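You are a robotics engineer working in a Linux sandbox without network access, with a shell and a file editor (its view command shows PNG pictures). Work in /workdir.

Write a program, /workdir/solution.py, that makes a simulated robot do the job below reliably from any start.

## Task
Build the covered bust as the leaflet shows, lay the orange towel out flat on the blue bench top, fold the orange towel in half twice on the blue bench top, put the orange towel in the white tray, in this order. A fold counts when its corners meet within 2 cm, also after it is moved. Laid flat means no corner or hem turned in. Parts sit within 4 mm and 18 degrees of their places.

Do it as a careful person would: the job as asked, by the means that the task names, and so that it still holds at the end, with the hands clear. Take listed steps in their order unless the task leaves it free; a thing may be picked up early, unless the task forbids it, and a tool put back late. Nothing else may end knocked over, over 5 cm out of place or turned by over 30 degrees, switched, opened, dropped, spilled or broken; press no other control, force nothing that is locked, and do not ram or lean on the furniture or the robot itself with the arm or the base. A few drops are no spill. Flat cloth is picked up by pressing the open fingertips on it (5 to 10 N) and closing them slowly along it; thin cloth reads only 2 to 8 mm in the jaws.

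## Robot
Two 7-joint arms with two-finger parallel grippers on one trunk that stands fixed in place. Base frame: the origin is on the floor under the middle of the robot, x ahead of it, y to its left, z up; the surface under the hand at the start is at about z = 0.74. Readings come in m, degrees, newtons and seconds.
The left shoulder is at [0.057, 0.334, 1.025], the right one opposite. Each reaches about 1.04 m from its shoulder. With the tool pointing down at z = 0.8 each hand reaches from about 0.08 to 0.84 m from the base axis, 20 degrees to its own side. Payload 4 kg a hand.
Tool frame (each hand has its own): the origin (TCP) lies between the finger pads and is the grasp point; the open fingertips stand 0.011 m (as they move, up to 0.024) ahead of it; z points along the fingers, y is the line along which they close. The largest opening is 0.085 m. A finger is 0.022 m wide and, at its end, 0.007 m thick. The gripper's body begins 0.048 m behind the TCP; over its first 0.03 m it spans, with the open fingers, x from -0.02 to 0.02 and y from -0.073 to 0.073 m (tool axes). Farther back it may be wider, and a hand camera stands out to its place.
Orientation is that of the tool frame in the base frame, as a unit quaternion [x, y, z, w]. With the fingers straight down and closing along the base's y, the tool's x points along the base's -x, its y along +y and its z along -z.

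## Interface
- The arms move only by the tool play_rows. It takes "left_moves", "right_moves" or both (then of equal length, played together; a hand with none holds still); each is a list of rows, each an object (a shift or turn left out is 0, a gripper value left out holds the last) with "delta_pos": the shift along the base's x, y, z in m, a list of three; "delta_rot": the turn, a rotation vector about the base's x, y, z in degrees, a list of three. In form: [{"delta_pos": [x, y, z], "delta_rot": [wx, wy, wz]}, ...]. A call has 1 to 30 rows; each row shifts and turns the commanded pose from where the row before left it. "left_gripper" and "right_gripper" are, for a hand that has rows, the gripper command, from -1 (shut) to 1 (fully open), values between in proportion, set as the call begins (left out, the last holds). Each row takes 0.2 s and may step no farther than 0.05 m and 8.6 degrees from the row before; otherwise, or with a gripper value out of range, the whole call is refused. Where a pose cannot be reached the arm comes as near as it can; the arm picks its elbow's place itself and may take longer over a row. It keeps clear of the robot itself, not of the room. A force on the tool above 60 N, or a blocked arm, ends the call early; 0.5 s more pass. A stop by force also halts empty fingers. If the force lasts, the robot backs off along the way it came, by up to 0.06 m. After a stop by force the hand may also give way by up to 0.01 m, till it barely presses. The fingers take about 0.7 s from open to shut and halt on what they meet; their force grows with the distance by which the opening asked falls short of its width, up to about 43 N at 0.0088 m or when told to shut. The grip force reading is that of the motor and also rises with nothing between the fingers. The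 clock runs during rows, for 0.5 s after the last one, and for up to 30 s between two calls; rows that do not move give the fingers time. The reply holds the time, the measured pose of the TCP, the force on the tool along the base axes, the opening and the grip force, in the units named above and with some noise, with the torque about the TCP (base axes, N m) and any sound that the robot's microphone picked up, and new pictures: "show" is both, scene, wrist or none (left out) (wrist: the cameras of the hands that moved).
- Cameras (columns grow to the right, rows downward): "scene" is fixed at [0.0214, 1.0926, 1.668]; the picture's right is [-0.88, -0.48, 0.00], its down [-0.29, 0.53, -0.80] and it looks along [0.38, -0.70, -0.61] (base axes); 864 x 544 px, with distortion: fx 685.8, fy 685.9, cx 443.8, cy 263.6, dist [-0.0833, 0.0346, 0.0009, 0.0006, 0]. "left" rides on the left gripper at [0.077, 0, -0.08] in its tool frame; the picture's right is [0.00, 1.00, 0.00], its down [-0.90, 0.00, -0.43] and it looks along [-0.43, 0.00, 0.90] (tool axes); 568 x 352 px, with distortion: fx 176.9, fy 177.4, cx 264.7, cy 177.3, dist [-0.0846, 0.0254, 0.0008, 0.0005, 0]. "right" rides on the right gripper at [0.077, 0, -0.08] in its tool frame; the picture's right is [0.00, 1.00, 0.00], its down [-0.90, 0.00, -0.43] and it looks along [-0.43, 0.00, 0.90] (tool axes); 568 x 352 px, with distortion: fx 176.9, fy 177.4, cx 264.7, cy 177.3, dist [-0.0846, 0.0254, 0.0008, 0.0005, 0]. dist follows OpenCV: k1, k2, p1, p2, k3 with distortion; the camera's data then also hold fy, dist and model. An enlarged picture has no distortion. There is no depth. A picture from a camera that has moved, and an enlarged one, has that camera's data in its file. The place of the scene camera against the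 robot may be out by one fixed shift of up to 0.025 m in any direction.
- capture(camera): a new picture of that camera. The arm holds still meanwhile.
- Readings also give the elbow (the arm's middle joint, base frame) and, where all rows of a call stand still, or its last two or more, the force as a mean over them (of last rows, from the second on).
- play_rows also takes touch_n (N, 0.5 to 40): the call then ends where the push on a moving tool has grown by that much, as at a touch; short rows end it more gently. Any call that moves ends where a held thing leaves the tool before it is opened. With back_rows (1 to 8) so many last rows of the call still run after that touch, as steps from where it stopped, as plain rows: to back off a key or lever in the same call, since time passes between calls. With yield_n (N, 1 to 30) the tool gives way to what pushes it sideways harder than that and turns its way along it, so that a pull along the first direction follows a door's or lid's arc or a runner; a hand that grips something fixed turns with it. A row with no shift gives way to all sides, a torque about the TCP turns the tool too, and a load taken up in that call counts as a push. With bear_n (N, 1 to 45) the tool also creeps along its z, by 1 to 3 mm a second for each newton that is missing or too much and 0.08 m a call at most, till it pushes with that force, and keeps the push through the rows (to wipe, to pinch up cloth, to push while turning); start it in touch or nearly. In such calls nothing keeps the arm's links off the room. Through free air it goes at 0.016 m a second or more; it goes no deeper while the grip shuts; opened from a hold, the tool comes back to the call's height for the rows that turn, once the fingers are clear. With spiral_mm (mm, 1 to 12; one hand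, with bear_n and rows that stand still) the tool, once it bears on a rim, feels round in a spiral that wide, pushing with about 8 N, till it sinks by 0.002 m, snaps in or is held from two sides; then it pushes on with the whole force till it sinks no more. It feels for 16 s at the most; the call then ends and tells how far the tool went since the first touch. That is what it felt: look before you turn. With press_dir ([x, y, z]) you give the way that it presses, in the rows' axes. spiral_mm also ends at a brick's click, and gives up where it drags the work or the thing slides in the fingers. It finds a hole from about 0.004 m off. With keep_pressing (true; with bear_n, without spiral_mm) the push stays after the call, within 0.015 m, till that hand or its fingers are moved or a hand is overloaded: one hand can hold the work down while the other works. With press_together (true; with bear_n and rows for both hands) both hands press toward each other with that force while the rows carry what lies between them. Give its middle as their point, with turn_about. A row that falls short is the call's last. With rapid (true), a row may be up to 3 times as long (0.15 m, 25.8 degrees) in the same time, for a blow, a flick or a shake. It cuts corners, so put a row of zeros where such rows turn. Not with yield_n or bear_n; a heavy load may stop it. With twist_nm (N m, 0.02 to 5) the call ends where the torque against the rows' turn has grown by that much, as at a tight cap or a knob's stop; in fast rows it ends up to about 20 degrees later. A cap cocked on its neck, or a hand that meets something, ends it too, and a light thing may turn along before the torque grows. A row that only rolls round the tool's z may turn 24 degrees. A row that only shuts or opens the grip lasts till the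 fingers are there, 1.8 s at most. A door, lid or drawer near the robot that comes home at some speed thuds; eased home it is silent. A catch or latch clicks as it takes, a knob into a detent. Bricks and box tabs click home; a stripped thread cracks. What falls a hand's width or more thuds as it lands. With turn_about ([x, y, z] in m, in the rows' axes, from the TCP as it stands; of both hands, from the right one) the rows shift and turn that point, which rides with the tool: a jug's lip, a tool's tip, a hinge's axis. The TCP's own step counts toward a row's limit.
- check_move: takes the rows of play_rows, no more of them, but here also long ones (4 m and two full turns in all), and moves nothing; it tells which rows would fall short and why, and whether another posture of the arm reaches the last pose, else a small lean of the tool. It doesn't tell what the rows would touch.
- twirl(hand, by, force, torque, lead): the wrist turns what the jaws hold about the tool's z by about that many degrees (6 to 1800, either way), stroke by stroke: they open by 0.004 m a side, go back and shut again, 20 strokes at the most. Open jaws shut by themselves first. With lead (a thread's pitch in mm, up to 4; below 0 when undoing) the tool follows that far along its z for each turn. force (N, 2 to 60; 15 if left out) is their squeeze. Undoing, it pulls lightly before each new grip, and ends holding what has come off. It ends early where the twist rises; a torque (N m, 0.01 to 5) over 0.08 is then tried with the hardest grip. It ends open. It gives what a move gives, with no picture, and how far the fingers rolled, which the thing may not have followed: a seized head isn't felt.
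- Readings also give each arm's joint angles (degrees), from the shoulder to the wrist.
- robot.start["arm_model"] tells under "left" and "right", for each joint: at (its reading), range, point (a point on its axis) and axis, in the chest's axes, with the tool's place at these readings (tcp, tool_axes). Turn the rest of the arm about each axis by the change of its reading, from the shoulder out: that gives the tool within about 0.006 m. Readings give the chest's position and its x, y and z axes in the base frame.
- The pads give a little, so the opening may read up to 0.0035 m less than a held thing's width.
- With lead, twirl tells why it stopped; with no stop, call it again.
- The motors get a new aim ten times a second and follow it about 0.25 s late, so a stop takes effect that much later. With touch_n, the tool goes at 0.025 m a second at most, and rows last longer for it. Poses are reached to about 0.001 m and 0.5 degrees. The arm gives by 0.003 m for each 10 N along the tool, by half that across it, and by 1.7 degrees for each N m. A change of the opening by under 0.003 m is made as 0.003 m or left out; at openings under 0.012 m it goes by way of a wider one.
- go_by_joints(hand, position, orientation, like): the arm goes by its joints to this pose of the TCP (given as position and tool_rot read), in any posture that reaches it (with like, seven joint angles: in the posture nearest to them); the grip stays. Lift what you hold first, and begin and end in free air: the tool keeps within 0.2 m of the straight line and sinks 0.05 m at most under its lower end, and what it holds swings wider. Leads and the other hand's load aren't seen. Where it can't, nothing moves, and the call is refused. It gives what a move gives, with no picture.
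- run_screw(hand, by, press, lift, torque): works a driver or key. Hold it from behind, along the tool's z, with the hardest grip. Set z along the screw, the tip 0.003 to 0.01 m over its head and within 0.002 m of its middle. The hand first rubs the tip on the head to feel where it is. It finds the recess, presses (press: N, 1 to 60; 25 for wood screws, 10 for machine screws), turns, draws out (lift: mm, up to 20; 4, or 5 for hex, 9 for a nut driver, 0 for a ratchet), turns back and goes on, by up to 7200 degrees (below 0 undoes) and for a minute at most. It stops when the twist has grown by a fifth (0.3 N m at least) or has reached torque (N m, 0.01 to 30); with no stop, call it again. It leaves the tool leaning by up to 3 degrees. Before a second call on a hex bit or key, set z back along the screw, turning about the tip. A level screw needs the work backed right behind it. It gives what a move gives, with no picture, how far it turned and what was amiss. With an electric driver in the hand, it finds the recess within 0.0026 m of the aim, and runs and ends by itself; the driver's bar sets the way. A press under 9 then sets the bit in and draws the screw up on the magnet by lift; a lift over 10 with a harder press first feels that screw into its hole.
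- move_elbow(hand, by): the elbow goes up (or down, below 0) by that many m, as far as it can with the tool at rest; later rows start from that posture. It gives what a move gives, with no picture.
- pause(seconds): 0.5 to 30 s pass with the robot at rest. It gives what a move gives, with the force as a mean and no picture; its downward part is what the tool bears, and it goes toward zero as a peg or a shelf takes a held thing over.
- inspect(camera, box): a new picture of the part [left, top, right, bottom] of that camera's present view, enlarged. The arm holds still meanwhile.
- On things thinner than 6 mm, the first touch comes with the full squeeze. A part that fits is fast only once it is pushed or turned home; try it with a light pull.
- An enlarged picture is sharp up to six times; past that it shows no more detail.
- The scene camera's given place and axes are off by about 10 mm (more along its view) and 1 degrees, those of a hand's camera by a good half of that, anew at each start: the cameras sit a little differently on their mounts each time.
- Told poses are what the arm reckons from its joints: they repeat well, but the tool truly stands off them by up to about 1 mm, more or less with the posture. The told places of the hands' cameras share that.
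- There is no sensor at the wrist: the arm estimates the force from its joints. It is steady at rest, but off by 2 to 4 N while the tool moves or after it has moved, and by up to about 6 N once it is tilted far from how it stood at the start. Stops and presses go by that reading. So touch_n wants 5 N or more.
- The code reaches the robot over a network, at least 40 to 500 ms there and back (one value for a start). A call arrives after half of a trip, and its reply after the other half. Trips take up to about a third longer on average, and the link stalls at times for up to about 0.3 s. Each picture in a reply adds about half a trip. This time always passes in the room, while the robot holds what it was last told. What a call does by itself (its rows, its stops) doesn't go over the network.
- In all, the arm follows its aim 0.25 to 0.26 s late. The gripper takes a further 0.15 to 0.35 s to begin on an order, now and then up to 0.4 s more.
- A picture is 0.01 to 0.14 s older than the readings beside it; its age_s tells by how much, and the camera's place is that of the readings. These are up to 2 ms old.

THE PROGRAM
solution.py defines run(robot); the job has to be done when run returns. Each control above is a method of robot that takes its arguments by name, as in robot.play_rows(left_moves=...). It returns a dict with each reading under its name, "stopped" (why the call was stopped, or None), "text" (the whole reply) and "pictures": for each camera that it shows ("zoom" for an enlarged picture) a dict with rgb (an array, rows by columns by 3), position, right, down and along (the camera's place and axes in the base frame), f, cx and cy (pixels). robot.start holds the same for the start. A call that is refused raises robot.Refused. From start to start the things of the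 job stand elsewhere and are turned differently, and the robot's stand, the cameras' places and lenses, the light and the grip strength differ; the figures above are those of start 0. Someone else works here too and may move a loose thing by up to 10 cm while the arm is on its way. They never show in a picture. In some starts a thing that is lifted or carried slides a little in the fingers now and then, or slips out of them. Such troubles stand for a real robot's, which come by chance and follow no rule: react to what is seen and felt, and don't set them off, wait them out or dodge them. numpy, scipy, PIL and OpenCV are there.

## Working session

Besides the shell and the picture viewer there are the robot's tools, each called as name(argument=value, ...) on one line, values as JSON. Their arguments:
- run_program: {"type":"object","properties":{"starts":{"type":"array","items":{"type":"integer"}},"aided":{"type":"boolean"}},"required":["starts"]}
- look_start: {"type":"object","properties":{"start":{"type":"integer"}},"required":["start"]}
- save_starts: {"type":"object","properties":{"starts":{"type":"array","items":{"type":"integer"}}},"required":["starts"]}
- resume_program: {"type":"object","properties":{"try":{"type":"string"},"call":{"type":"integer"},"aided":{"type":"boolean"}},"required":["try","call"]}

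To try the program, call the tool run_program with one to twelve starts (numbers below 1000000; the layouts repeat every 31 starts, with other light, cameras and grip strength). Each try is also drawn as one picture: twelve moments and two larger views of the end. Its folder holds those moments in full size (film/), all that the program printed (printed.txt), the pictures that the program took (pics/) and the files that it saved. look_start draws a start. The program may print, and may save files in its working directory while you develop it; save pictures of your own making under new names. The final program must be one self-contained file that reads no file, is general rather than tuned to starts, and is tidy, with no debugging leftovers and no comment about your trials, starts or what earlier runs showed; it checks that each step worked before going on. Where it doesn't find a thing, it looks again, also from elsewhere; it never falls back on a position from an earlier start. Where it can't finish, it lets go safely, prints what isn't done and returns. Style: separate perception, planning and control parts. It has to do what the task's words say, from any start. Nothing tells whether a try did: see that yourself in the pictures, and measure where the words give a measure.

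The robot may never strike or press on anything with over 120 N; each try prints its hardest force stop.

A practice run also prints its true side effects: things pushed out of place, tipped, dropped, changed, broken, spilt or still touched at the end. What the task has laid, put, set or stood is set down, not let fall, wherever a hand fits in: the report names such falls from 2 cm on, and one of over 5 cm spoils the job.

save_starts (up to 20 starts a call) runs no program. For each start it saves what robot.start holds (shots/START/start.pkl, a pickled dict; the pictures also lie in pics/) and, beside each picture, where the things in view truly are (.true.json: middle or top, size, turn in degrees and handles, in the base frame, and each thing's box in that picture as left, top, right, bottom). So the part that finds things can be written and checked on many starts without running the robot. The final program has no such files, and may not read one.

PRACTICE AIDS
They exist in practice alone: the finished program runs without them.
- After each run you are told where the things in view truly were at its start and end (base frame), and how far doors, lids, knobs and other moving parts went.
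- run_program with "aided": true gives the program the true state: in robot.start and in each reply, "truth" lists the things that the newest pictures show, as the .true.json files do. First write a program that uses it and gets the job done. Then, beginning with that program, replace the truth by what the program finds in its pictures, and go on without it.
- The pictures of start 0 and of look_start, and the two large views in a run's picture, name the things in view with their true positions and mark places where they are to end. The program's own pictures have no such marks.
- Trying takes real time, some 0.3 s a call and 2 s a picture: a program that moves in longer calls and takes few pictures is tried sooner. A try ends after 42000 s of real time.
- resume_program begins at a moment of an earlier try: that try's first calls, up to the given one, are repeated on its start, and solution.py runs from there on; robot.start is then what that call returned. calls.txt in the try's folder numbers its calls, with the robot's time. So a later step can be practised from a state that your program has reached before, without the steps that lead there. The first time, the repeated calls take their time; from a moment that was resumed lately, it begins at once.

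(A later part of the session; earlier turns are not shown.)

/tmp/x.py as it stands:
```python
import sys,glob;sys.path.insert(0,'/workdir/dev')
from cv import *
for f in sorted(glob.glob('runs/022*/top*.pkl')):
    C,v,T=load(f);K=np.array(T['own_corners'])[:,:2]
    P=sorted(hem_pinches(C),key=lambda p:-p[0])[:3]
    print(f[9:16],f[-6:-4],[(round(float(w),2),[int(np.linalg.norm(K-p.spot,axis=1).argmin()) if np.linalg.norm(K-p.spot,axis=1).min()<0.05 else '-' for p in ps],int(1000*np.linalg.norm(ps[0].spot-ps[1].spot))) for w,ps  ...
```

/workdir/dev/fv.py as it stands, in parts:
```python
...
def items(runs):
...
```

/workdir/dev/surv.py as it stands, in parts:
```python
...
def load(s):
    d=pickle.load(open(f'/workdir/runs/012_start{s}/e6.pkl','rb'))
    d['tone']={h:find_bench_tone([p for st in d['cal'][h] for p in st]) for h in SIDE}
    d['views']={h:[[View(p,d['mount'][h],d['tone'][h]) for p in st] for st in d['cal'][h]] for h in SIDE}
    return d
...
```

```bash
cd /workdir && cat src/60_bust.py src/20_things.py
```

```text
# ======================================================================================
# Job: the bust
# ======================================================================================


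class Bust:
    """Builds the bust on its stand with the left hand and covers it."""

    hand = "left"
    order = (*PARTS, COVER)

    def __init__(self, place):
        self.place, self.arms, self.poses = place, place.arms, place.poses
        self.nose_seen = False

    def build(self):
        built = self.place.built
        for _ in range(24):
            goal = self.check_stand()
            if len(built) == len(self.order):
                return
            self.add(self.order[len(built)], goal)
        raise Trouble(f"the {self.order[min(len(built), 3)].name} could not be put in its place")

    def sight(self, thing):
        """Look at the thing from above, and more widely if it is not at its last place. Returns the view, or None."""
        near = {STAND: 0.1, COVER: 0.14}.get(thing, 0.06)
        for radius in (near, near + 0.12, near) if self.poses[thing] is not None else ():
            view = self.place.view_of(self.hand, self.poses[thing], radius, 0.36 if thing is COVER else 0.3)
            others = [pose for other, pose in self.poses.items()
                      if other in PARTS and other not in (thing, *self.place.built) and pose is not None]
            pose = find([view], thing, taken=others)
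            debug('sight', thing, pose)
            if pose is not None:
                moved = np.linalg.norm(pose[:2] - self.poses[thing][:2])
                self.poses[thing] = pose if thing is not STAND else np.r_[pose[:2], self.poses[thing][2]]
                if moved < 0.03:
                    return view
            elif radius > near:
                break
        return None

    def locate(self, thing):
        """Find the thing wherever it is, and stand it up if it has fallen over. Returns a view of it."""
        view = self.sight(thing)
        for _ in range(5):
            if view is None:
                self.place.survey(SURVEY[1:4])
                view = self.sight(thing)
            if view is None and thing in PARTS:
                self.poses[thing] = None
                self.stand_up(thing)
                view = self.sight(thing)
        if view is None:
            raise Trouble(f"the {thing.name} was not found upright")
        return view

    def covered(self):
        """Whether the cover shows on the stand."""
        view = self.place.view_of(self.hand, self.poses[STAND], 0.14, 0.4)
        debug('cover check', COVER, find([view], COVER, 0.014), 0.014)
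        return not gone(view, COVER, *seat_pose(COVER, self.poses[STAND]))

    def check_stand(self):
        """Look at the stand and at what was last put on it. Returns the pose that the next thing is to have."""
        built = self.place.built
        if COVER in built:
            if self.covered():
                return None
            built.remove(COVER)
        view = self.locate(STAND)
        nose = nose_heading(view, self.poses[STAND])
        if nose is not None and not (self.nose_seen and abs(wrap(nose - self.poses[STAND][2])) < 3):
            self.poses[STAND][2], self.nose_seen = nose, True
        debug(f'nose {nose}')
        if not self.nose_seen:
            raise Trouble("the lettering of the stand was not found")
        while built and not self.shows_seated(view, built[-1]):
            view = self.place.view_of(self.hand, self.poses[STAND], 0.07, 0.25, (-0.04, 0))
            if not self.shows_seated(view, built[-1]):
                self.poses[built.pop()] = None
        thing = self.order[len(built)]
        goal, level = seat_pose(thing, self.poses[STAND])
        peg = None if thing is COVER else find_peg(view, goal, level + HOLDS[thing].peg)
        debug(f'peg {None if peg is None else 1000 * (peg - goal[:2])}')
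        return goal if peg is None else np.r_[peg, goal[2]]

    def shows_seated(self, view, part):
        pose, level = seat_pose(part, self.poses[STAND])
        inside = silhouette(view, part, pose, level, 0.003)
        share = (mask_of(view, part)[::3, ::3] & inside).sum() / max(inside.sum(), 1)
        debug(f'seated {part.name} {share:.2f}')
        return share > 0.7

    def add(self, thing, goal):
        """One try at taking the thing and setting it in its place."""
        arms, hand, place, hold = self.arms, self.hand, self.place, HOLDS[thing]
        rise, level = 0.16 if thing is COVER else hold.peg + 0.03, hold.seat[1]
        self.locate(thing)
        grasp, goal, gap = choose_grasp(hand, thing, self.poses[thing], goal, level, rise, place.obstacles(thing, *place.built))
        debug(f'grasp {grasp} gap {gap:.3f}')
        if gap < 0.004:
            self.make_room(thing)
            return
        position, attitude = hand_on(hand, thing, grasp, goal, level) if self.pick(thing, grasp) else (None, None)
        if position is None:
            return
        if (self.carry(thing, (position + rise * UP, attitude))
                and not gone(arms.look(hand, at_height(self.poses[STAND], 0.02), 0.09), STAND, self.poses[STAND])
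                and self.insert(thing, position)):
            self.let_go(thing)
            debug('released', thing, goal, level)
            place.built.append(thing)
        elif self.holds(thing):
            if np.linalg.norm((arms.position(hand) - position)[:2]) < 0.02:
                arms.go(hand, np.r_[arms.position(hand)[:2], position[2] + rise], step=0.01)
            self.put_down(thing, grasp, self.poses[thing])
        else:
            debug('LOST')
            arms.go(hand, at_height(arms.position(hand), max(0.24, arms.position(hand)[2] - BENCH_Z)), opening=FULL_OPENING)

    def holds(self, thing):
        return abs(self.arms.width(self.hand) - HOLDS[thing].width) < 0.006

    def pick(self, thing, grasp):
        """Close the hand on the upright thing. False if it is not where it was seen."""
        arms, hand, hold = self.arms, self.hand, HOLDS[thing]
        position, attitude = hand_on(hand, thing, grasp, self.poses[thing])
        above = (0.04 if thing is COVER else thing.height + 0.045 - hold.point[2]) * UP
        if not self.place.travel(hand, (position + above, attitude), opening=hold.opening):
            arms.go_home()
            return False
        if gone(arms.look(hand, position, 0.06), thing, self.poses[thing]):
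            debug('gone')
            return False
        if arms.follow({hand: [(position + 0.6 * above, attitude), (position, attitude)]}, step=0.01, touch_n=10):
            arms.grip([hand], hold.width + 0.003, rest=2)
            arms.grip([hand], 0, rest=3)
            debug('gripped')
            if self.holds(thing):
                return True
        self.let_go(thing)
        return False

    def carry(self, thing, goal):
        arms, hand, balls = self.arms, self.hand, thing.solid.balls
        turn = Rotation.from_euler("z", self.poses[thing][2], degrees=True)
        load = np.c_[(arms.rotation(hand).inv() * turn).apply(balls[:, :3] - HOLDS[thing].point), balls[:, 3] + 0.002]
        arrived = self.place.travel(hand, goal, thing, load, step=0.025, turn=6)
        debug(f'carried {arrived}')
        return arrived and self.holds(thing)

    def insert(self, thing, seat):
        """Feel for the seat with the held thing, straight down so as not to tip it, and press it home.

        The thing may have slid in the fingers, so a stop well below another one also counts as the seat.
        """
        arms, hand, depth = self.arms, self.hand, HOLDS[thing].peg
        if not arms.go(hand, seat + (depth + 0.025) * UP, step=0.005, touch_n=8):
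            arms.shift(hand, 0.02 * UP)
            return False
        stops, offsets = [], list(turned(probe_offsets(), arms.yaw[hand]))
        while offsets and self.holds(thing):
            spot = seat[:2] + offsets.pop(0)
            highest = max([height for height, _ in stops], default=depth)
            arms.go(hand, np.r_[spot, arms.position(hand)[2]], rest=1)
            arms.go(hand, np.r_[spot, seat[2] - 0.001], step=0.002, touch_n=7)
            debug(f'probe {(spot - seat[:2]) * 1000} {1000 * (arms.position(hand) - seat)}')
            for force, sunk in ((15, 0.001), (22, 0.003)) if thing in PARTS else ():
                if arms.position(hand)[2] < seat[2] + highest - sunk:
                    arms.grip([hand], 0, rest=6, bear_n=force, press_dir=DOWN)
                    debug(f'pressed {1000 * (arms.position(hand) - seat)}')
            height = arms.position(hand)[2] - seat[2]
            if height < max(0.5 * depth, highest - 0.7 * depth):
                return height > -0.012 and self.holds(thing)
            stops.append((height, spot - seat[:2]))
            lowest, offset = min(stops, key=lambda stop: stop[0])
            if lowest < height - 0.7 * depth and len(stops) < 30:
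                offsets.insert(0, offset)
            arms.go(hand, np.r_[spot, seat[2] + height + depth + 0.003], step=0.01)
        return False

    def let_go(self, thing):
        self.arms.grip([self.hand], HOLDS[thing].opening, rest=4)
        self.arms.shift(self.hand, 0.06 * UP, step=0.02)

    def put_down(self, thing, grasp, pose):
        """Stand the held thing on the bench."""
        position, attitude = hand_on(self.hand, thing, grasp, pose)
        self.carry(thing, (position + 0.04 * UP, attitude))
        self.arms.go(self.hand, position - 0.004 * UP, attitude, step=0.003, touch_n=7)
        self.let_go(thing)
        self.poses[thing] = pose

    def make_room(self, thing):
        """Move away the loose thing that stands nearest to this one, or else this one itself."""
        place = self.place
        loose = [other for other in self.order if other not in place.built and self.poses[other] is not None]
        loose.sort(key=lambda other: (other is thing, np.linalg.norm(self.poses[other][:2] - self.poses[thing][:2])))
        for other in loose:
            self.locate(other)
            pose, columns = self.poses[other], place.obstacles(other)
            spot = free_spots(place.plan, place.obstacles())[0]
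            grasp, goal, gap = choose_grasp(self.hand, other, pose, np.r_[spot, pose[2]], 0.0, 0.03, columns)
            if gap > 0.002 and self.pick(other, grasp):
                self.put_down(other, grasp, goal)
                return

    def stand_up(self, part):
        """One try at finding a fallen part and standing it up."""
        arms, hand, place = self.arms, self.hand, self.place
        for spot in sorted(place.plan.patches(part.material), key=lambda spot: np.linalg.norm(spot - [0.5, 0.25]))[:4]:
            if not reachable(hand, *leaned_to_reach(hand, at_height(spot, 0.1), np.array([120.0, 0, 0]))):
                continue
            views = [place.view_of(hand, spot, 0.07, 0.24, 0.13 * direction(angle)) for angle in (90, 180, 270)]
            fallen = find_fallen(views + [place.view_of(hand, spot, 0.07)], part, spot)
            debug(f'fallen {spot * 1000} {None if fallen is None else (fallen[0].apply(UP) * 100, fallen[1] * 1000)}', part, np.r_[spot, 0])
            if fallen is None:
                continue
            columns = place.obstacles(part)
            free = free_spots(place.plan, columns)[0]
            moves = righting_moves(hand, part, *fallen, free, columns)
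            for taking, setting, width in islice(moves, 25):
                back = [end[0] - 0.06 * tool_rotation(end[1]).apply(UP) for end in (taking, setting)]
                high = [(at_height(end[0], 0.14), end[1]) for end in (taking, setting)]
                if arms.can_follow({hand: [high[0], taking, *high, setting]}):
                    break
            else:
                continue
            debug(f'righting {taking} {setting} {width}')
            if not (place.travel(hand, (back[0], taking[1]), opening=width + 0.018) or arms.go(hand, back[0], taking[1])):
                return
            arms.go(hand, *taking, step=0.008, touch_n=10)
            arms.grip([hand], width + 0.003, rest=2)
            arms.grip([hand], 0, rest=3)
            debug('righting grip')
            if arms.width(hand) > width / 2:
                arms.shift(hand, 0.06 * UP, step=0.02)
                load = np.array([[0, 0, 0.01, 0.06]])
                if place.travel(hand, (setting[0] + 0.025 * UP, setting[1]), part, load, step=0.025, turn=6):
                    arms.go(hand, setting[0] - 0.004 * UP, step=0.004, touch_n=6)
            debug(f'righting set {1000 * (arms.position(hand) - setting[0])}')
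            arms.grip([hand], min(width + 0.03, FULL_OPENING), rest=4)
            arms.shift(hand, -0.07 * arms.rotation(hand).apply(UP), step=0.015)
            self.poses[part] = np.r_[free, 0]
            return


# ======================================================================================
# Perception: the bust's parts, the stand and the cover
# ======================================================================================
# A pose is [x, y, yaw]. A part's own frame has its origin at the hole in its foot and x toward the nose.


def placed(points, pose, level=0.0):
    """Points of a thing's own frame, with the thing at that pose and so high over the bench."""
    return turned(points, pose[2]) + at_height(pose, level)


class Hulls:
    """A solid made of convex pieces, each given by its corners."""

    def __init__(self, *pieces):
        self.balls = np.c_[np.vstack(pieces), np.zeros(sum(map(len, pieces)))]
        self.cuts = np.cumsum([len(piece) for piece in pieces])[:-1]

    def gaps(self, view, pixels, centres):
        """How far the pixels' rays pass outside the solid whose corners stand at these centres."""
        gaps = []
        for piece in np.split(view.project(centres), self.cuts):
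            corners = piece[cv2.convexHull(piece.astype(np.float32), returnPoints=False)[:, 0]]
            edges = np.roll(corners, -1, axis=0) - corners
            normals = edges[:, ::-1] * [1, -1] / np.linalg.norm(edges, axis=1, keepdims=True)
            gaps.append((pixels @ normals.T - (corners * normals).sum(axis=1)).max(axis=1))
        return np.min(gaps, axis=0) * view.pixel_size(centres.mean(axis=0))

    def surface(self):
        shares = np.array([(a, b, 20 - a - b) for a in range(21) for b in range(21 - a)]) / 20
        points = np.vstack([shares @ piece[face] for piece in np.split(self.balls[:, :3], self.cuts)
                            for face in ConvexHull(piece).simplices])
        return points[np.unique(np.round(points / 0.0025), axis=0, return_index=True)[1]]


class Balls:
    """A solid made of overlapping balls, given as x, y, z and radius in millimetres."""

    def __init__(self, balls):
        self.balls = np.array(balls) / 1000

    def gaps(self, view, pixels, centres):
        """How far the pixels' rays pass outside the solid whose balls stand at these centres."""
        offsets = centres - view.origin
        across = (offsets ** 2).sum(axis=1) - (view.rays(pixels) @ offsets.T) ** 2
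        return (np.sqrt(np.maximum(across, 0)) - self.balls[:, 3]).min(axis=1)

    def surface(self):
        ways = Rotation.random(150, random_state=0).apply(UP)
        points = (self.balls[:, None, :3] + self.balls[:, None, 3:] * ways).reshape(-1, 3)
        depth = (self.balls[:, 3] - np.linalg.norm(points[:, None] - self.balls[:, :3], axis=2)).max(axis=1)
        return np.maximum(points[depth < 0.0003], [-1, -1, 0])


def block(half, low, high):
    return [[x, y, z] for x in (-half, half) for y in (-half, half) for z in (low, high)]


def rings(*sizes):
    """Corners of a round solid with these (radius, height) pairs."""
    return np.array([[*(radius * direction(angle)), height] for radius, height in sizes for angle in range(0, 360, 10)])


def mirrored(height, half):
    """Corners of a level section that is alike on both sides, from those of one side in millimetres."""
    return [[x / 1000, side * y / 1000, height] for x, y in half for side in (1, -1)]


# height: of the face that the next thing sits on; period: the turn after which it looks the same (0: any)
Thing = namedtuple("Thing", "name material backdrop solid height period tolerance")
STAND = Thing("stand", "black", "clear", Hulls(rings((0.0668, 0), (0.0668, 0.013))), 0.020, 0, 0.003)
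COVER = Thing("cover", "tint", "bench", Hulls(rings((0.059, 0), (0.0625, 0.148))), 0.15, 0, 0.003)
PLINTH = Thing("plinth", "wood", "clear", Hulls(block(0.023, 0, 0.022), block(0.003, 0.022, 0.042)), 0.022, 90, 0.0015)
NECK = Thing("neck", "stone", "clear", Hulls(
    np.vstack([mirrored(0, [(24.7, 0), (20.1, 9.3), (14.3, 17.8), (-6.2, 17.7), (-17.8, 12.6), (-18.7, 0)]),
               mirrored(0.024, [(23.0, 9.3), (7.0, 18.4), (-12.0, 11.0)]),
               mirrored(0.048, [(32.6, 0), (26.4, 8.3), (20.0, 13.8), (12.0, 16.2), (4.0, 14.0), (-4.4, 9.5)])]),
    np.add(block(0.003, 0.048, 0.064), [0.0137, 0, 0])), 0.048, 360, 0.0016)
HEAD = Thing("head", "stone", "clear", Balls([
    [0.6, -2.5, 17.1, 16.4], [8.6, 0.5, 12.8, 18.6], [44.1, 0.1, 11.1, 10.3], [-2.9, -12.0, 39.3, 7.8],
    [-3.8, 11.2, 47.2, 6.7], [30.4, 0.1, 12.3, 12.0], [-4.9, -11.2, 53.4, 5.1], [-2.4, 11.5, 36.0, 8.0],
    [-0.4, 2.9, 14.9, 15.7], [-5.7, 11.3, 59.0, 4.1], [14.4, -0.6, 18.3, 16.1], [-2.1, -11.3, 31.9, 8.4],
    [-0.9, -0.1, 13.8, 17.9], [53.4, 0.1, 15.8, 5.0], [5.2, 12.2, 6.8, 8.0], [5.7, -10.7, 8.2, 9.3],
    [4.3, -0.8, 30.5, 6.7], [38.5, -1.0, 9.0, 10.0], [39.2, 0.1, 13.0, 10.0], [-2.5, 12.1, 29.0, 7.9],
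    [-5.5, -11.5, 60.6, 2.7], [-4.0, -12.0, 46.8, 6.6], [14.6, -7.4, 8.3, 9.6], [-1.3, -0.1, 11.7, 17.5],
    [-5.0, 3.1, 3.0, 9.9], [23.6, -0.2, 14.1, 12.9]]), 0.065, 360, 0.0013)
PARTS = (PLINTH, NECK, HEAD)


def mask_of(view, thing, least=5):
    mask = view.shows(thing.material, least)
    if thing.name in ("plinth", "neck"):
        mask = mask | view.shows("brass", 3)
    return cv2.morphologyEx(mask, cv2.MORPH_CLOSE, disc(5))


def contours_of(mask):
    return cv2.findContours(mask, cv2.RETR_EXTERNAL, cv2.CHAIN_APPROX_NONE)[0]


def outlines(view, thing, share=0.3):
    """For each patch of the thing's material: its contour, and the part of it that borders on the bench."""
    by_bench = cv2.dilate(view.shows(thing.backdrop), disc(11))
    by_bench[[0, -1]] = by_bench[:, [0, -1]] = 0
    for contour in contours_of(mask_of(view, thing)):
        free = by_bench[contour[:, 0, 1], contour[:, 0, 0]] > 0
        if free.sum() > 60 and free.mean() > share:
            yield contour, contour[free, 0][::1 + free.sum() // 150].astype(float)


def fit_pose(view, pixels, thing, guess, level):
    """The pose near the guess at which the thing's outline passes through the pixels, and how far off it is."""
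    def gaps(pose):
        return thing.solid.gaps(view, pixels, placed(thing.solid.balls[:, :3], pose, level))

    scale = np.array([0.001, 0.001, 3.0 if thing.period else 0.0])
    fit = least_squares(lambda step: gaps(guess + step * scale) / 0.001, np.zeros(3), loss="soft_l1", max_nfev=25)
    return guess + fit.x * scale, float(np.percentile(np.abs(fit.fun), 75)) * 0.001


def silhouette(view, thing, pose, level=0.0, margin=0.0):
    """Mask, at a third of the view's size, of where the thing would show, less that margin."""
    rows, columns = np.mgrid[:view.rgb.shape[0]:3, :view.rgb.shape[1]:3]
    pixels = np.c_[columns.ravel(), rows.ravel()].astype(float)
    return thing.solid.gaps(view, pixels, placed(thing.solid.balls[:, :3], pose, level)).reshape(rows.shape) < -margin


def gone(view, thing, pose, level=0.0):
    """Whether bare bench shows where the thing should be."""
    inside = silhouette(view, thing, pose, level, 0.003)
    bare = view.shows("bench", 9)[::3, ::3] & (view.tone[::3, ::3, 2] > -0.6)
    debug(f'bare {thing.name} {(bare & inside).sum() / max(inside.sum(), 1):.2f}')
    return (bare & inside).sum() > 0.2 * inside.sum()


def sightings(view, thing, level):
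    """Each pose at which the view shows the thing standing upright, with a weight for how well."""
    middle = thing.solid.balls[:, :3].mean(axis=0)
    breadth = np.ptp(thing.solid.balls[:, 1]) + 2 * np.median(thing.solid.balls[:, 3])
    for contour, pixels in outlines(view, thing):
        spot = view.on_level(contour[:, 0].mean(axis=0), level + middle[2])
        size = np.sqrt(cv2.contourArea(contour)) * view.pixel_size(at_height(spot, level + middle[2]))
        if not 0.5 < size / breadth < 2.5:
            continue
        guesses = [np.r_[spot - turned(middle, yaw)[:2], yaw] for yaw in range(0, max(thing.period, 1), 45)]
        pose, misfit = min((fit_pose(view, pixels, thing, guess, level) for guess in guesses), key=lambda fit: fit[1])
        inside = silhouette(view, thing, pose, level)
        patch = cv2.fillPoly(np.zeros(view.rgb.shape[:2], np.uint8), [contour if thing.period else cv2.convexHull(contour)], 1)
        overlap = (inside & patch[::3, ::3]).sum() / max((inside | patch[::3, ::3]).sum(), 1)
        if misfit < thing.tolerance and overlap > 0.72:
            yield pose, overlap ** 4 * len(pixels) / len(contour) ** 0.5 / (misfit + 0.0003)


def find(views, thing, level=0.0, taken=()):
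    """The pose of the upright thing that the views best agree on, or None. Other things stand at the taken poses."""
    seen = [(pose, weight) for view in views for pose, weight in sightings(view, thing, level)
            if all(np.linalg.norm(pose[:2] - other[:2]) > 0.03 for other in taken)]
    if not seen:
        return None
    poses, weights = np.array([pose for pose, _ in seen]), np.array([weight for _, weight in seen])
    close = np.linalg.norm(poses[:, None, :2] - poses[None, :, :2], axis=2) < 0.015
    return poses[np.argmax(close @ weights + weights)]


def find_fallen(views, thing, spot):
    """Rotation and shift of a part that lies about there in any way, from views of several sides; or None."""
    balls, sights, rays = thing.solid.balls, [], []
    for view in views:
        aim = tuple(view.project(at_height(spot, 0.02)))
        contour = max(contours_of(mask_of(view, thing, 11)), key=lambda c: cv2.pointPolygonTest(c, aim, True), default=None)
        if contour is not None and 0.025 < np.sqrt(cv2.contourArea(contour)) * view.pixel_size(at_height(spot, 0)) < 0.075:
            sights.append((view, contour[::1 + len(contour) // 60, 0].astype(float)))
            rays.append(view.rays(contour[:, 0].mean(axis=0)))
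    if len(sights) < 3:
        return None
    across = [np.eye(3) - np.outer(ray, ray) for ray in rays]
    centre = np.linalg.solve(sum(across), sum(a @ view.origin for a, (view, _) in zip(across, sights)))
    middle = np.median(thing.solid.surface(), axis=0)

    def gaps(state):
        centres = Rotation.from_rotvec(state[:3]).apply(balls[:, :3] - middle) + centre + 0.03 * state[3:]
        return np.concatenate([thing.solid.gaps(view, pixels, centres) for view, pixels in sights]) / 0.001

    guesses = np.c_[Rotation.random(700, random_state=0).as_rotvec(), np.zeros((700, 3))]
    guesses = sorted(guesses, key=lambda guess: np.abs(gaps(guess)).mean())[:20]
    fit = min((least_squares(gaps, guess, loss="soft_l1", max_nfev=25) for guess in guesses), key=lambda fit: fit.cost)
    if np.percentile(np.abs(fit.fun), 75) * 0.001 > 1.3 * thing.tolerance:
        return None
    rotation = Rotation.from_rotvec(fit.x[:3])
    return rotation, centre + 0.03 * fit.x[3:] - rotation.apply(middle)


def nose_heading(view, stand):
    """The heading of the stand's lettering, which runs from near its middle toward the nose; None if hidden."""
    parts = cv2.dilate(view.shows("stone", 11) | view.shows("wood", 11), disc(9))
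    spots = view.on_level(np.argwhere((view.tone[..., 2] > 0.55) & (parts == 0))[:, ::-1], STAND.height) - stand[:2]
    spots = spots[np.abs(np.linalg.norm(spots, axis=1) - 0.036) < 0.02]
    if len(spots) < 30:
        return None
    spots = spots[np.linalg.norm(spots - np.median(spots, axis=0), axis=1) < 0.026]
    spread, axes = np.linalg.eigh(np.cov(spots.T))
    if not (spread[0] < 0.004 ** 2 and spread[1] > 0.008 ** 2):
        return None
    return heading(axes[:, 1] * np.sign(axes[:, 1] @ spots.mean(axis=0)))


def find_peg(view, near, height):
    """The middle of the brass peg's top that stands about there and so high, or None."""
    pixels = np.argwhere(view.shows("brass", 3))[:, ::-1]
    spots = view.on_level(pixels, height)
    close = np.linalg.norm(spots - near[:2], axis=1) < 0.009
    if close.sum() < 20:
        return None
    light = view.tone[pixels[close, 1], pixels[close, 0], 2]
    return spots[close][light > np.percentile(light, 90) - 0.35].mean(axis=0)
```

```bash
cd /workdir && cat dev/x.py dev/d2.py dev/d3.py dev/k2.py && cat tools/ed.py
```

```text
_n=[0]
def save(im,tag):
    im=np.ascontiguousarray(im);cv2.putText(im,tag,(5,20),0,0.55,(255,255,0),1)
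    _n[0]+=1;cv2.imwrite(f'x{_n[0]:02d}.png',im[...,::-1])
def tc():
    t=TRUTH['orange towel'];return f"{np.round(1000*(np.array(t['own_corners'])-[0,0,.74])).astype(int).tolist()} open {t['lies_open']} top {1000*(t['top_z']-.74):.0f}"
def scene(A,tag='',p=None,r=45,h='left'):
    S=A.robot;p=A.position(h)+A.rotation(h).apply([0,0,0.02]) if p is None else p;L=S.start['pictures']['scene'];x=p-L['position']
    u=np.array([x@L['right'],x@L['down']])/(x@L['along'])*L['f']+[L['cx'],L['cy']]
    im=S.inspect(camera='scene',box=[int(max(u[0]-r,0)),int(max(u[1]-r,0)),int(min(u[0]+r,864)),int(min(u[1]+r,544))])['pictures']['zoom']['rgb']
    save(cv2.resize(np.ascontiguousarray(im[:,160:704]),(330,330),interpolation=cv2.INTER_AREA),tag);log(f'#{S.n} {tag} {tc()} w {A.width("left")*1000:.1f} {A.width("right")*1000:.1f}')
def wrist(A,h,tag,r=0.04):
    v=A.look(h,A.position(h)+A.rotation(h).apply([0,0,0.02]),r);save(cv2.resize(v.rgb[:,108:460],(330,330)),tag);log(f'#{A.robot.n} {tag} {tc()} w {A.width("left")*1000:.1f} {A.width("right")*1000:.1f}')
def lr(spots):
    s=sorted(spots,key=lambda p:-p[1]);return dict(zip(SIDE,s))
def drag(A,spots,shifts,force=5,rows=8):
    w={h:hand_over(h,spots[h],0,SIDE[h]*90) for h in spots}
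    A.follow({h:[leaned_to_reach(h,*raised(w[h],0.1)),raised(w[h],0.03)] for h in w},opening=0.012)
    A.follow({h:[raised(w[h],0.006)] for h in w},step=0.012)
    A.grip(spots,0.012,rest=4,bear_n=force,press_dir=[0,0,-1])
    A.reading=A.robot.play_rows(**{h+'_moves':[{'delta_pos':[*(np.array(shifts[h])/rows).tolist(),0]}]*rows for h in spots},bear_n=force,press_dir=[0,0,-1])
    log('dragged',[(1000*(A.position(h)-w[h][0]),A.force(h)) for h in w])
    A.follow({h:[raised(A.waypoint(h),0.05)] for h in w},step=0.02)
def corners(T):
    c=T.see();q,_=c.quadrilateral();o=q[np.argsort(q[:,0])];return c,lr(o[:2]),lr(o[2:])
def variant():
    f='/workdir/dev/variant.txt';v=int(open(f).read());open(f,'w').write(str(v+1));log('VARIANT',v);return v
def gather(A,ws,opening,force=7,steps=4):
    A.follow({h:[leaned_to_reach(h,*raised(w,0.12)),raised(w,0.04)] for h,w in ws.items()},opening=opening)
    A.follow({h:[raised(w,0.008)] for h,w in ws.items()},step=0.014)
    A.grip(ws,opening,rest=5,bear_n=force,press_dir=[0,0,-1])
    for s in range(1,steps+1): A.grip(ws,opening*(1-s/steps),rest=2,bear_n=force,press_dir=[0,0,-1])
def release(A,hs,out,opening=0.024):
    o=np.r_[out,0]
    A.follow({h:[(A.position(h)+o*opening/2,None)] for h in hs},step=0.008,opening=opening,rest=2)
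    A.follow({h:[(A.position(h)+o*0.03+z*UP,None) for z in(0,0.05)] for h in hs},step=0.008)
def fold1(A,T):
    c,N,F=corners(T)
    M={h:(N[h]+F[h])/2 for h in SIDE};u=unit(M['left']-M['right']);span=np.linalg.norm(M['left']-M['right'])-0.034
    ws={h:hand_over(h,M[h]-SIDE[h]*0.017*u,0,heading(u)-90+SIDE[h]*90) for h in SIDE}
    gather(A,ws,0.05)
    A.follow({h:[raised(ws[h],0.16)] for h in SIDE},step=0.02)
    f,m=T.site
    def play(*c,**k): return A.follow({h:[hand_over(h,np.array([f+a,m+SIDE[h]*span/2]),z,SIDE[h]*90) for a,z in c] for h in SIDE},**k)
    play((-0.045,0.16),(-0.045,0.05),step=0.02,rest=2);scene(A,'edge',r=100)
    play((0.02,0.025),(0.13,0.02),(0.16,0.008),step=0.015)
    release(A,SIDE,[1,0])
    T.near=np.array([f+0.12,m]);T.see();log(f'#{A.robot.n} FOLD1',tc())
def fold2(A,T,force=8,op=0.05):
    c,N,F=corners(T);f,m=T.site
    mid=(sum(N.values())+sum(F.values()))/4;u=unit(N['left']+F['left']-N['right']-F['right']);v=turned(u,-90)
    span=0.11;sg={'left':-1,'right':1};ws={}
    for h,s in sg.items():
        spot=mid+s*v*span/2
        ws[h]=fingertips_at(spot,unwound(h,at_height(spot,0),np.r_[heading(v)+180,v*(32 if s<0 else 0)]))
    swing=-90-heading(v)
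    def turnp(sh,z,x): return {h:fingertips_at(x+turned(sg[h]*v*span/2,sh*swing),np.r_[ws[h][1][0]+sh*swing,(1-sh)*turned(ws[h][1][1:],sh*swing)+sh*np.array([0,-SIDE[h]*(24 if sg[h]<0 else 6)])],z) for h in SIDE}
    P_=[turnp(0,0.22,mid),turnp(.5,0.22,mid),turnp(1,0.22,mid)]
    gather(A,ws,op,force);wrist(A,'left','pinched2',0.06);wrist(A,'right','pinched2',0.06)
    log(A.follow({h:[p[h] for p in P_] for h in SIDE},step=0.02,turn=6))
    def play(*c,**k): return A.follow({h:[turnp(1,z,np.array([f+a,m]))[h] for a,z in c] for h in SIDE},**k)
    scene(A,'up2',r=90,p=A.position('right')-0.1*UP)
    log(play((-0.045,0.22),(-0.045,0.06),step=0.02,rest=2));scene(A,'edge2',r=90,p=A.position('right')-0.1*UP)
    log(play((0.02,0.03),(0.19,0.025),(0.22,0.012),step=0.015));wrist(A,'right','end2',0.09)
    release(A,SIDE,[1,0],0.03);T.near=np.array([f+0.13,m]);T.see();log(f'#{A.robot.n} FOLD2',tc())
def tipoff(o): return np.interp(o,[0,0.02,0.04,0.06,0.085],[0.0238,0.0232,0.0215,0.018,0.011])
def stow(A,T,v):
    c,N,F=corners(T);f,m=T.site;h='right';tray=T.place.plan.tray
    e,near=(F['left']+F['right'])/2,(N['left']+N['right'])/2;inw=unit(near-e)
    o,leans,force=[(0.072,(4,4,5,7,10,12,12),7),(0.05,(6,7,9,13,16,16),7),(0.08,(3,3,3,3,3,3,3),10)][v];d=o-0.006
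    yaw=heading(inw)%360-270;n=len(leans)-1
    def pose(k,z=0.004):
        op=o*(1-k/n);att=np.r_[yaw,leans[k]*inw];R=tool_rotation(att);y=R.apply([0,1,0]);y*=np.sign(y[:2]@inw)
        return at_height(e+d*inw,z)-y*op/2-R.apply(UP)*tipoff(op),att
    A.follow({h:[raised(pose(0),0.12),raised(pose(0),0.04)]},opening=o);A.follow({h:[raised(pose(0),0.006)]},step=0.014)
    pr=dict(bear_n=force,press_dir=[0,0,-1]);A.grip([h],o,rest=5,**pr);log('z',1000*(A.position(h)-pose(0)[0]),A.reading['right_torque'])
    for k in range(1,n+1):
        dp=pose(k)[0]-pose(k-1)[0];dr=(tool_rotation(pose(k)[1])*tool_rotation(pose(k-1)[1]).inv()).as_rotvec(degrees=True)
        A.reading=A.robot.play_rows(right_moves=[{'delta_pos':[dp[0],dp[1],0],'delta_rot':dr.tolist()},{'delta_pos':[0,0,0]}],right_gripper=gripper_command(o*(1-k/n)),**pr)
        if k in(n//2,n): wrist(A,h,f'k{k}',0.09);log('z',1000*(A.position(h)-pose(k)[0]),A.reading['right_torque'])
    A.follow({h:[hand_over(h,e+a*inw,z,yaw) for a,z in((d+0.005,0.05),(d+0.03,0.11),(0.15,0.2))]},step=0.02);scene(A,'up3',r=90,p=A.position(h)-0.1*UP)
    def play(*c,**k): return A.follow({h:[hand_over(h,np.array([a,tray[1]+0.003]),z,-90) for a,z in c]},**k)
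    L=0.1875-d;t=tray[0];play((f-0.04,0.2),(f-0.04,L-0.02),step=0.02,turn=6,rest=2);scene(A,'hang',r=90,p=A.position(h)-0.08*UP)
    play((f+0.04,0.08),(t+0.0,0.055),(t+0.095-d,0.015),step=0.012);wrist(A,h,'end3',0.09)
    A.follow({h:[(A.position(h)+[0.03,0,0],None)]},step=0.008,opening=0.06,rest=2);A.follow({h:[raised(A.waypoint(h),0.06)]},step=0.01)
    T.near=tray[:2];T.see();log(f'#{A.robot.n} STOW',tc(),TRUTH['white tray']['centre'])
def stow2(A,T,v,crease=None):
    c,N,F=corners(T);log('STANDING',tc());f,m=T.site;h='right';tray=T.place.plan.tray
    e,near=(F['left']+F['right'])/2,(N['left']+N['right'])/2;inw=unit(near-e);yaw=heading(inw)%360-270
    log('edge',1000*e,1000*crease)
    w=hand_over(h,crease,0,yaw)
    A.follow({h:[raised(w,0.12),raised(w,0.06)]},opening=0.06);wrist(A,h,'above',0.1);A.follow({h:[raised(w,0.006)]},step=0.014)
    for o in(0.04,0.02,0): A.grip([h],o,rest=2)
    wrist(A,h,'regrasp',0.09);t=tray[0]
    if v==0:
        A.follow({h:[hand_over(h,crease+a*inw,z,yaw) for a,z in((0.005,0.05),(0.04,0.12),(0.12,0.2))]},step=0.02);scene(A,'up3',r=90,p=A.position(h)-0.1*UP)
        def play(*c,**k): return A.follow({h:[hand_over(h,np.array([a,tray[1]+0.003]),z,-90) for a,z in c]},**k)
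        play((f-0.04,0.2),(f-0.04,0.12),step=0.02,turn=6,rest=2)
        play((f+0.04,0.07),(t+0.0,0.05),(t+0.075,0.015),step=0.012);out=[1,0]
    else:
        end=np.array([t,tray[1]-0.078]);L=np.linalg.norm(end-crease);way=unit(end-crease);th0=wrap(heading(-inw)-heading(way));P=[]
        for s in np.linspace(0,L,15)[1:]:
            p=crease+way*s;th=2*np.degrees(np.arctan(np.tan(np.radians(th0/2))*np.exp(-s/0.11)))
            z=np.interp(p[1]-tray[1],[-0.078,0,0.06,0.15,0.2],[0.016,0.035,0.05,0.05,0.02])
            P.append(hand_over(h,p,z,heading(way)+th-90))
        A.follow({h:P[:8]},step=0.015);scene(A,'rim',r=90,p=A.position(h)-0.03*UP);A.follow({h:P[8:]},step=0.015);out=[0,-1]
    wrist(A,h,'end3',0.09);o=np.r_[out,0]
    A.follow({h:[(A.position(h)+o*0.008,None)]},step=0.008,opening=0.02,rest=2);A.follow({h:[(A.position(h)+o*0.012+0.03*UP,None),(A.position(h)+o*0.012+0.07*UP,None)]},step=0.01)
    T.near=tray[:2];T.see();log(f'#{A.robot.n} STOW',tc(),TRUTH['white tray']['centre'])

STEPS=7
def run(robot):
    S,A,P=setup(robot);T=Towel(P)
    try: T.fold_and_stow();log('DONE')
    except Trouble as e: log(e)

STEPS=3
def run(robot):
    S,A,P=setup(robot);T=Towel(P);T.crease_side=direction(90);T.near=np.array([T.site.front+0.08,-0.06]);T.spread=lambda c:log('REJECTED')
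    f=A.follow
    def fol(paths,**k):
        if len(paths.get('right',()))==9:
            for a,b in((0,5),(5,7),(7,9)): ok=f({'right':paths['right'][a:b]},**k);scene(A,f'c{b}',r=75,p=A.position('right')-0.08*UP)
            return ok
        return f(paths,**k)
    A.follow=fol
    try: T.fold_and_stow();log('DONE')
    except Trouble as e: log(e)
    scene(A,'end',r=60,p=at_height(P.plan.tray,0.01))
    v=P.view_of('right',P.plan.tray[:2],0.15,0.16,(0,0.22));save(cv2.resize(v.rgb[:,108:460],(330,330)),'side')
import sys;sys.path.insert(0,'/workdir/dev')
from sol import *
np.set_printoptions(precision=0,suppress=True,linewidth=200)
class Fake:
    def __init__(s,c,ax): s.box=Box(np.array(c),turned(np.eye(2),ax),None);s.quadrilateral=(s.box.corners,0);s.tips=s.box.corners
    axis_near=Cloth.axis_near
def stats(h,path):
    W=[w for a,b in zip(path,path[1:]) for w in between(a,b)]
    wr=np.array([shoulder_to_wrist(h,*w) for w in W]);d=np.linalg.norm(wr,axis=1);m=np.linalg.norm((wr+SHOULDER[h])[:,:2]-MAST,axis=1)
    return f"span {1000*d.min():.0f}@{d.argmin()/8:.1f}..{1000*d.max():.0f} mast {1000*m.min():.0f}@{m.argmin()/8:.1f} leans {np.array([np.linalg.norm(w[1][1:]) for w in path])}"
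if __name__=='__main__':
  for E in(.31,.36,.41,.46):
    site=Site(E,0.04,np.zeros((0,4)));print('E',E)
    al=direction(97);c0=np.array([E-0.024,0.04+0.172]);strip=Fake([c0,c0-0.375*al,c0-0.375*al+0.137*direction(7),c0+0.137*direction(7)],7)
    held=hand_over('left',c0+0.137*direction(7)-0.017*al,0.008,97,site)
    start,end,fl=second_fold(strip,held,site)
    print(' f2 app',stats('right',edge_approach(start)));print(' f2',stats('right',fl['right']))
    for y in map(float,sys.argv[1:]):
        c1=np.array([E-0.028,y-0.0685]);pk=Fake([c1+[0,.137],c1,c1+[.1875,0],c1+[.1875,.137]],0)
        for by in(-0.15,0.05):
            start,path=stowing(pk,np.r_[E+0.2,by-0.37,0],site)
            if by<0: print(' y',y,'app',stats('right',edge_approach(start)))
            print('    stow',by,stats('right',[pad_at(start,0.002)]+path))
def sub(p,*pairs):
    p='/workdir/'+p;s=open(p).read()
    for a,b in pairs:
        if isinstance(a,tuple): i=s.index(a[0]);j=s.index(a[1],i) if a[1] else len(s);s=s[:i]+b+s[j:]
        else:
            assert a in s,a
            s=s.replace(a,b)
    open(p,'w').write(s)
```

```bash
cd /workdir && python3 - <<'E'
import json,glob
for s in (0,3,7,12,29):
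    f=glob.glob(f'shots/{s}/pics/*scene*.true.json')[0]
    T=json.load(open(f));T=T if isinstance(T,list) else T.get('things',T)
    for t in T:
        if t['name'] in('leaflet','white tray','clear dust cover'): print(s,{k:v for k,v in t.items() if k not in('box',)})
E
grep -h "HALVED" runs/106_*/log.txt runs/102_*/log.txt | awk '{print $5}' | tr '\n' ' '; cat tools/brief.py | head -40
```

```text
0 {'name': 'clear dust cover', 'centre': [0.668, 0.507, 0.825], 'size': [0.129, 0.129, 0.17], 'yaw': 28.0, 'tilt': 0, 'foot_top_z': [0.74, 0.91]}
0 {'name': 'white tray', 'top': [0.56, -0.37, 0.744], 'size': [0.216, 0.266], 'yaw': -90.0}
0 {'name': 'white tray', 'centre': [0.56, -0.37, 0.755], 'size': [0.23, 0.28, 0.03], 'yaw': -90.0, 'tilt': 0, 'foot_top_z': [0.74, 0.77]}
3 {'name': 'clear dust cover', 'centre': [0.636, 0.362, 0.825], 'size': [0.129, 0.129, 0.17], 'yaw': -97.0, 'tilt': 0, 'foot_top_z': [0.74, 0.91]}
3 {'name': 'white tray', 'top': [0.56, -0.47, 0.744], 'size': [0.216, 0.266], 'yaw': -90.0}
3 {'name': 'white tray', 'centre': [0.56, -0.47, 0.755], 'size': [0.23, 0.28, 0.03], 'yaw': -90.0, 'tilt': 0, 'foot_top_z': [0.74, 0.77]}
3 {'name': 'leaflet', 'centre': [0.859, -0.215, 0.873], 'size': [0.42, 0.193, 0.265], 'yaw': -96.0, 'tilt': 0, 'foot_top_z': [0.74, 1.005]}
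7 {'name': 'clear dust cover', 'centre': [0.48, 0.551, 0.825], 'size': [0.129, 0.129, 0.17], 'yaw': -32.0, 'tilt': 0, 'foot_top_z': [0.74, 0.91]}
7 {'name': 'white tray', 'top': [0.51, -0.32, 0.744], 'size': [0.216, 0.266], 'yaw': -90.0}
7 {'name': 'white tray', 'centre': [0.51, -0.32, 0.755], 'size': [0.23, 0.28, 0.03], 'yaw': -90.0, 'tilt': 0, 'foot_top_z': [0.74, 0.77]}
12 {'name': 'clear dust cover', 'centre': [0.592, 0.48, 0.825], 'size': [0.129, 0.129, 0.17], 'yaw': -163.0, 'tilt': 0, 'foot_top_z': [0.74, 0.91]}
12 {'name': 'white tray', 'top': [0.51, -0.37, 0.744], 'size': [0.216, 0.266], 'yaw': -90.0}
29 {'name': 'clear dust cover', 'centre': [0.663, 0.381, 0.825], 'size': [0.129, 0.129, 0.17], 'yaw': 149.0, 'tilt': 0, 'foot_top_z': [0.74, 0.91]}
29 {'name': 'white tray', 'top': [0.66, -0.47, 0.744], 'size': [0.216, 0.266], 'yaw': -90.0}
29 {'name': 'white tray', 'centre': [0.66, -0.47, 0.755], 'size': [0.23, 0.28, 0.03], 'yaw': -90.0, 'tilt': 0, 'foot_top_z': [0.74, 0.77]}
-23 -9 -2 -6 -6 -6 -6 -5 2 -6 -6 -2 -1 -0 -3 -12 -11 -5 -0 -0 9 5 """one-line story of the towel part: brief.py RUN starts..."""
import sys,re
for s in sys.argv[2:]:
    o=[];L=open(f'/workdir/runs/{sys.argv[1]}_start{s}/log.txt').read()
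    for l in L.split('BUST DONE')[-1].split('\n'):
        l=l.split('| w')[0]
        if m:=re.search(r'VIEW(\d+).* open ([\d.]+) top \d+( SPREAD \d+| PAIRS \d+)?.*misfit (\w+)',l):
            a=float(m[2]);o.append(f"{m[1]}:{a*100:.0f}"+(f"/{m[4]}" if a>0.88 or m[3] else '')+(m[3][1]+m[3].split()[1] if m[3] else '')+('cut' if 'whole False' in l else ''))
        elif 'trailed' in l: o.append('T'+('' if 'True' in l else '!'))
        elif m:=re.search(r'laid inward \[\s*(\S+)\s+(\S+?)\s*\] outward \((\S+), (\S+)\) (\w+)',l):
            d=float(m[1])*float(m[3])+float(m[2])*float(m[4]);o.append(('L' if m[3]=='1' else 'S')+('f' if d>0 else '')+('' if m[5]=='True' else '!'))
        elif m:=re.search(r'dragged from side (\d)',l): o.append('d'+m[1])
        elif m:=re.search(r'ironed (\d)',l): o.append('i'+m[1])
        elif m:=re.search(r'FOLD (\d)',l): o.append('F'+m[1])
        elif m:=re.search(r'ridge (left )?(again )?([\d.]+)',l): o.append(f'({m[3]})')
        elif m:=re.search(r'by faces ([\d.]+)',l): o.append(f'({m[1]})')
        elif m:=re.search(r'excess (\S+)',l): o.append(f'H{m[1]}')
        elif m:=re.search(r'MOVED #\d+ (\w+ \w+)',l): o.append(f'<{m[1]}>')
        elif 'pinched' in l and re.search(r'\), (0\.\d|1\.[0-4])\)',l): o.append('miss')
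        else:
            for k,v in(('give up','giveup'),('left the tool','SLIP'),('towel moved','moved'),('hover short','hover!'),('not workable','unwork'),('STOW','stow'),('SLIDE','slide'),('SHORT','short'),('QUARTERED','Q'),('DONE','DONE'),('did not','FAIL'),('STOP','STOP')):
                if k in l: o.append(v);break
    print(f's{s}:',' '.join(o))
```

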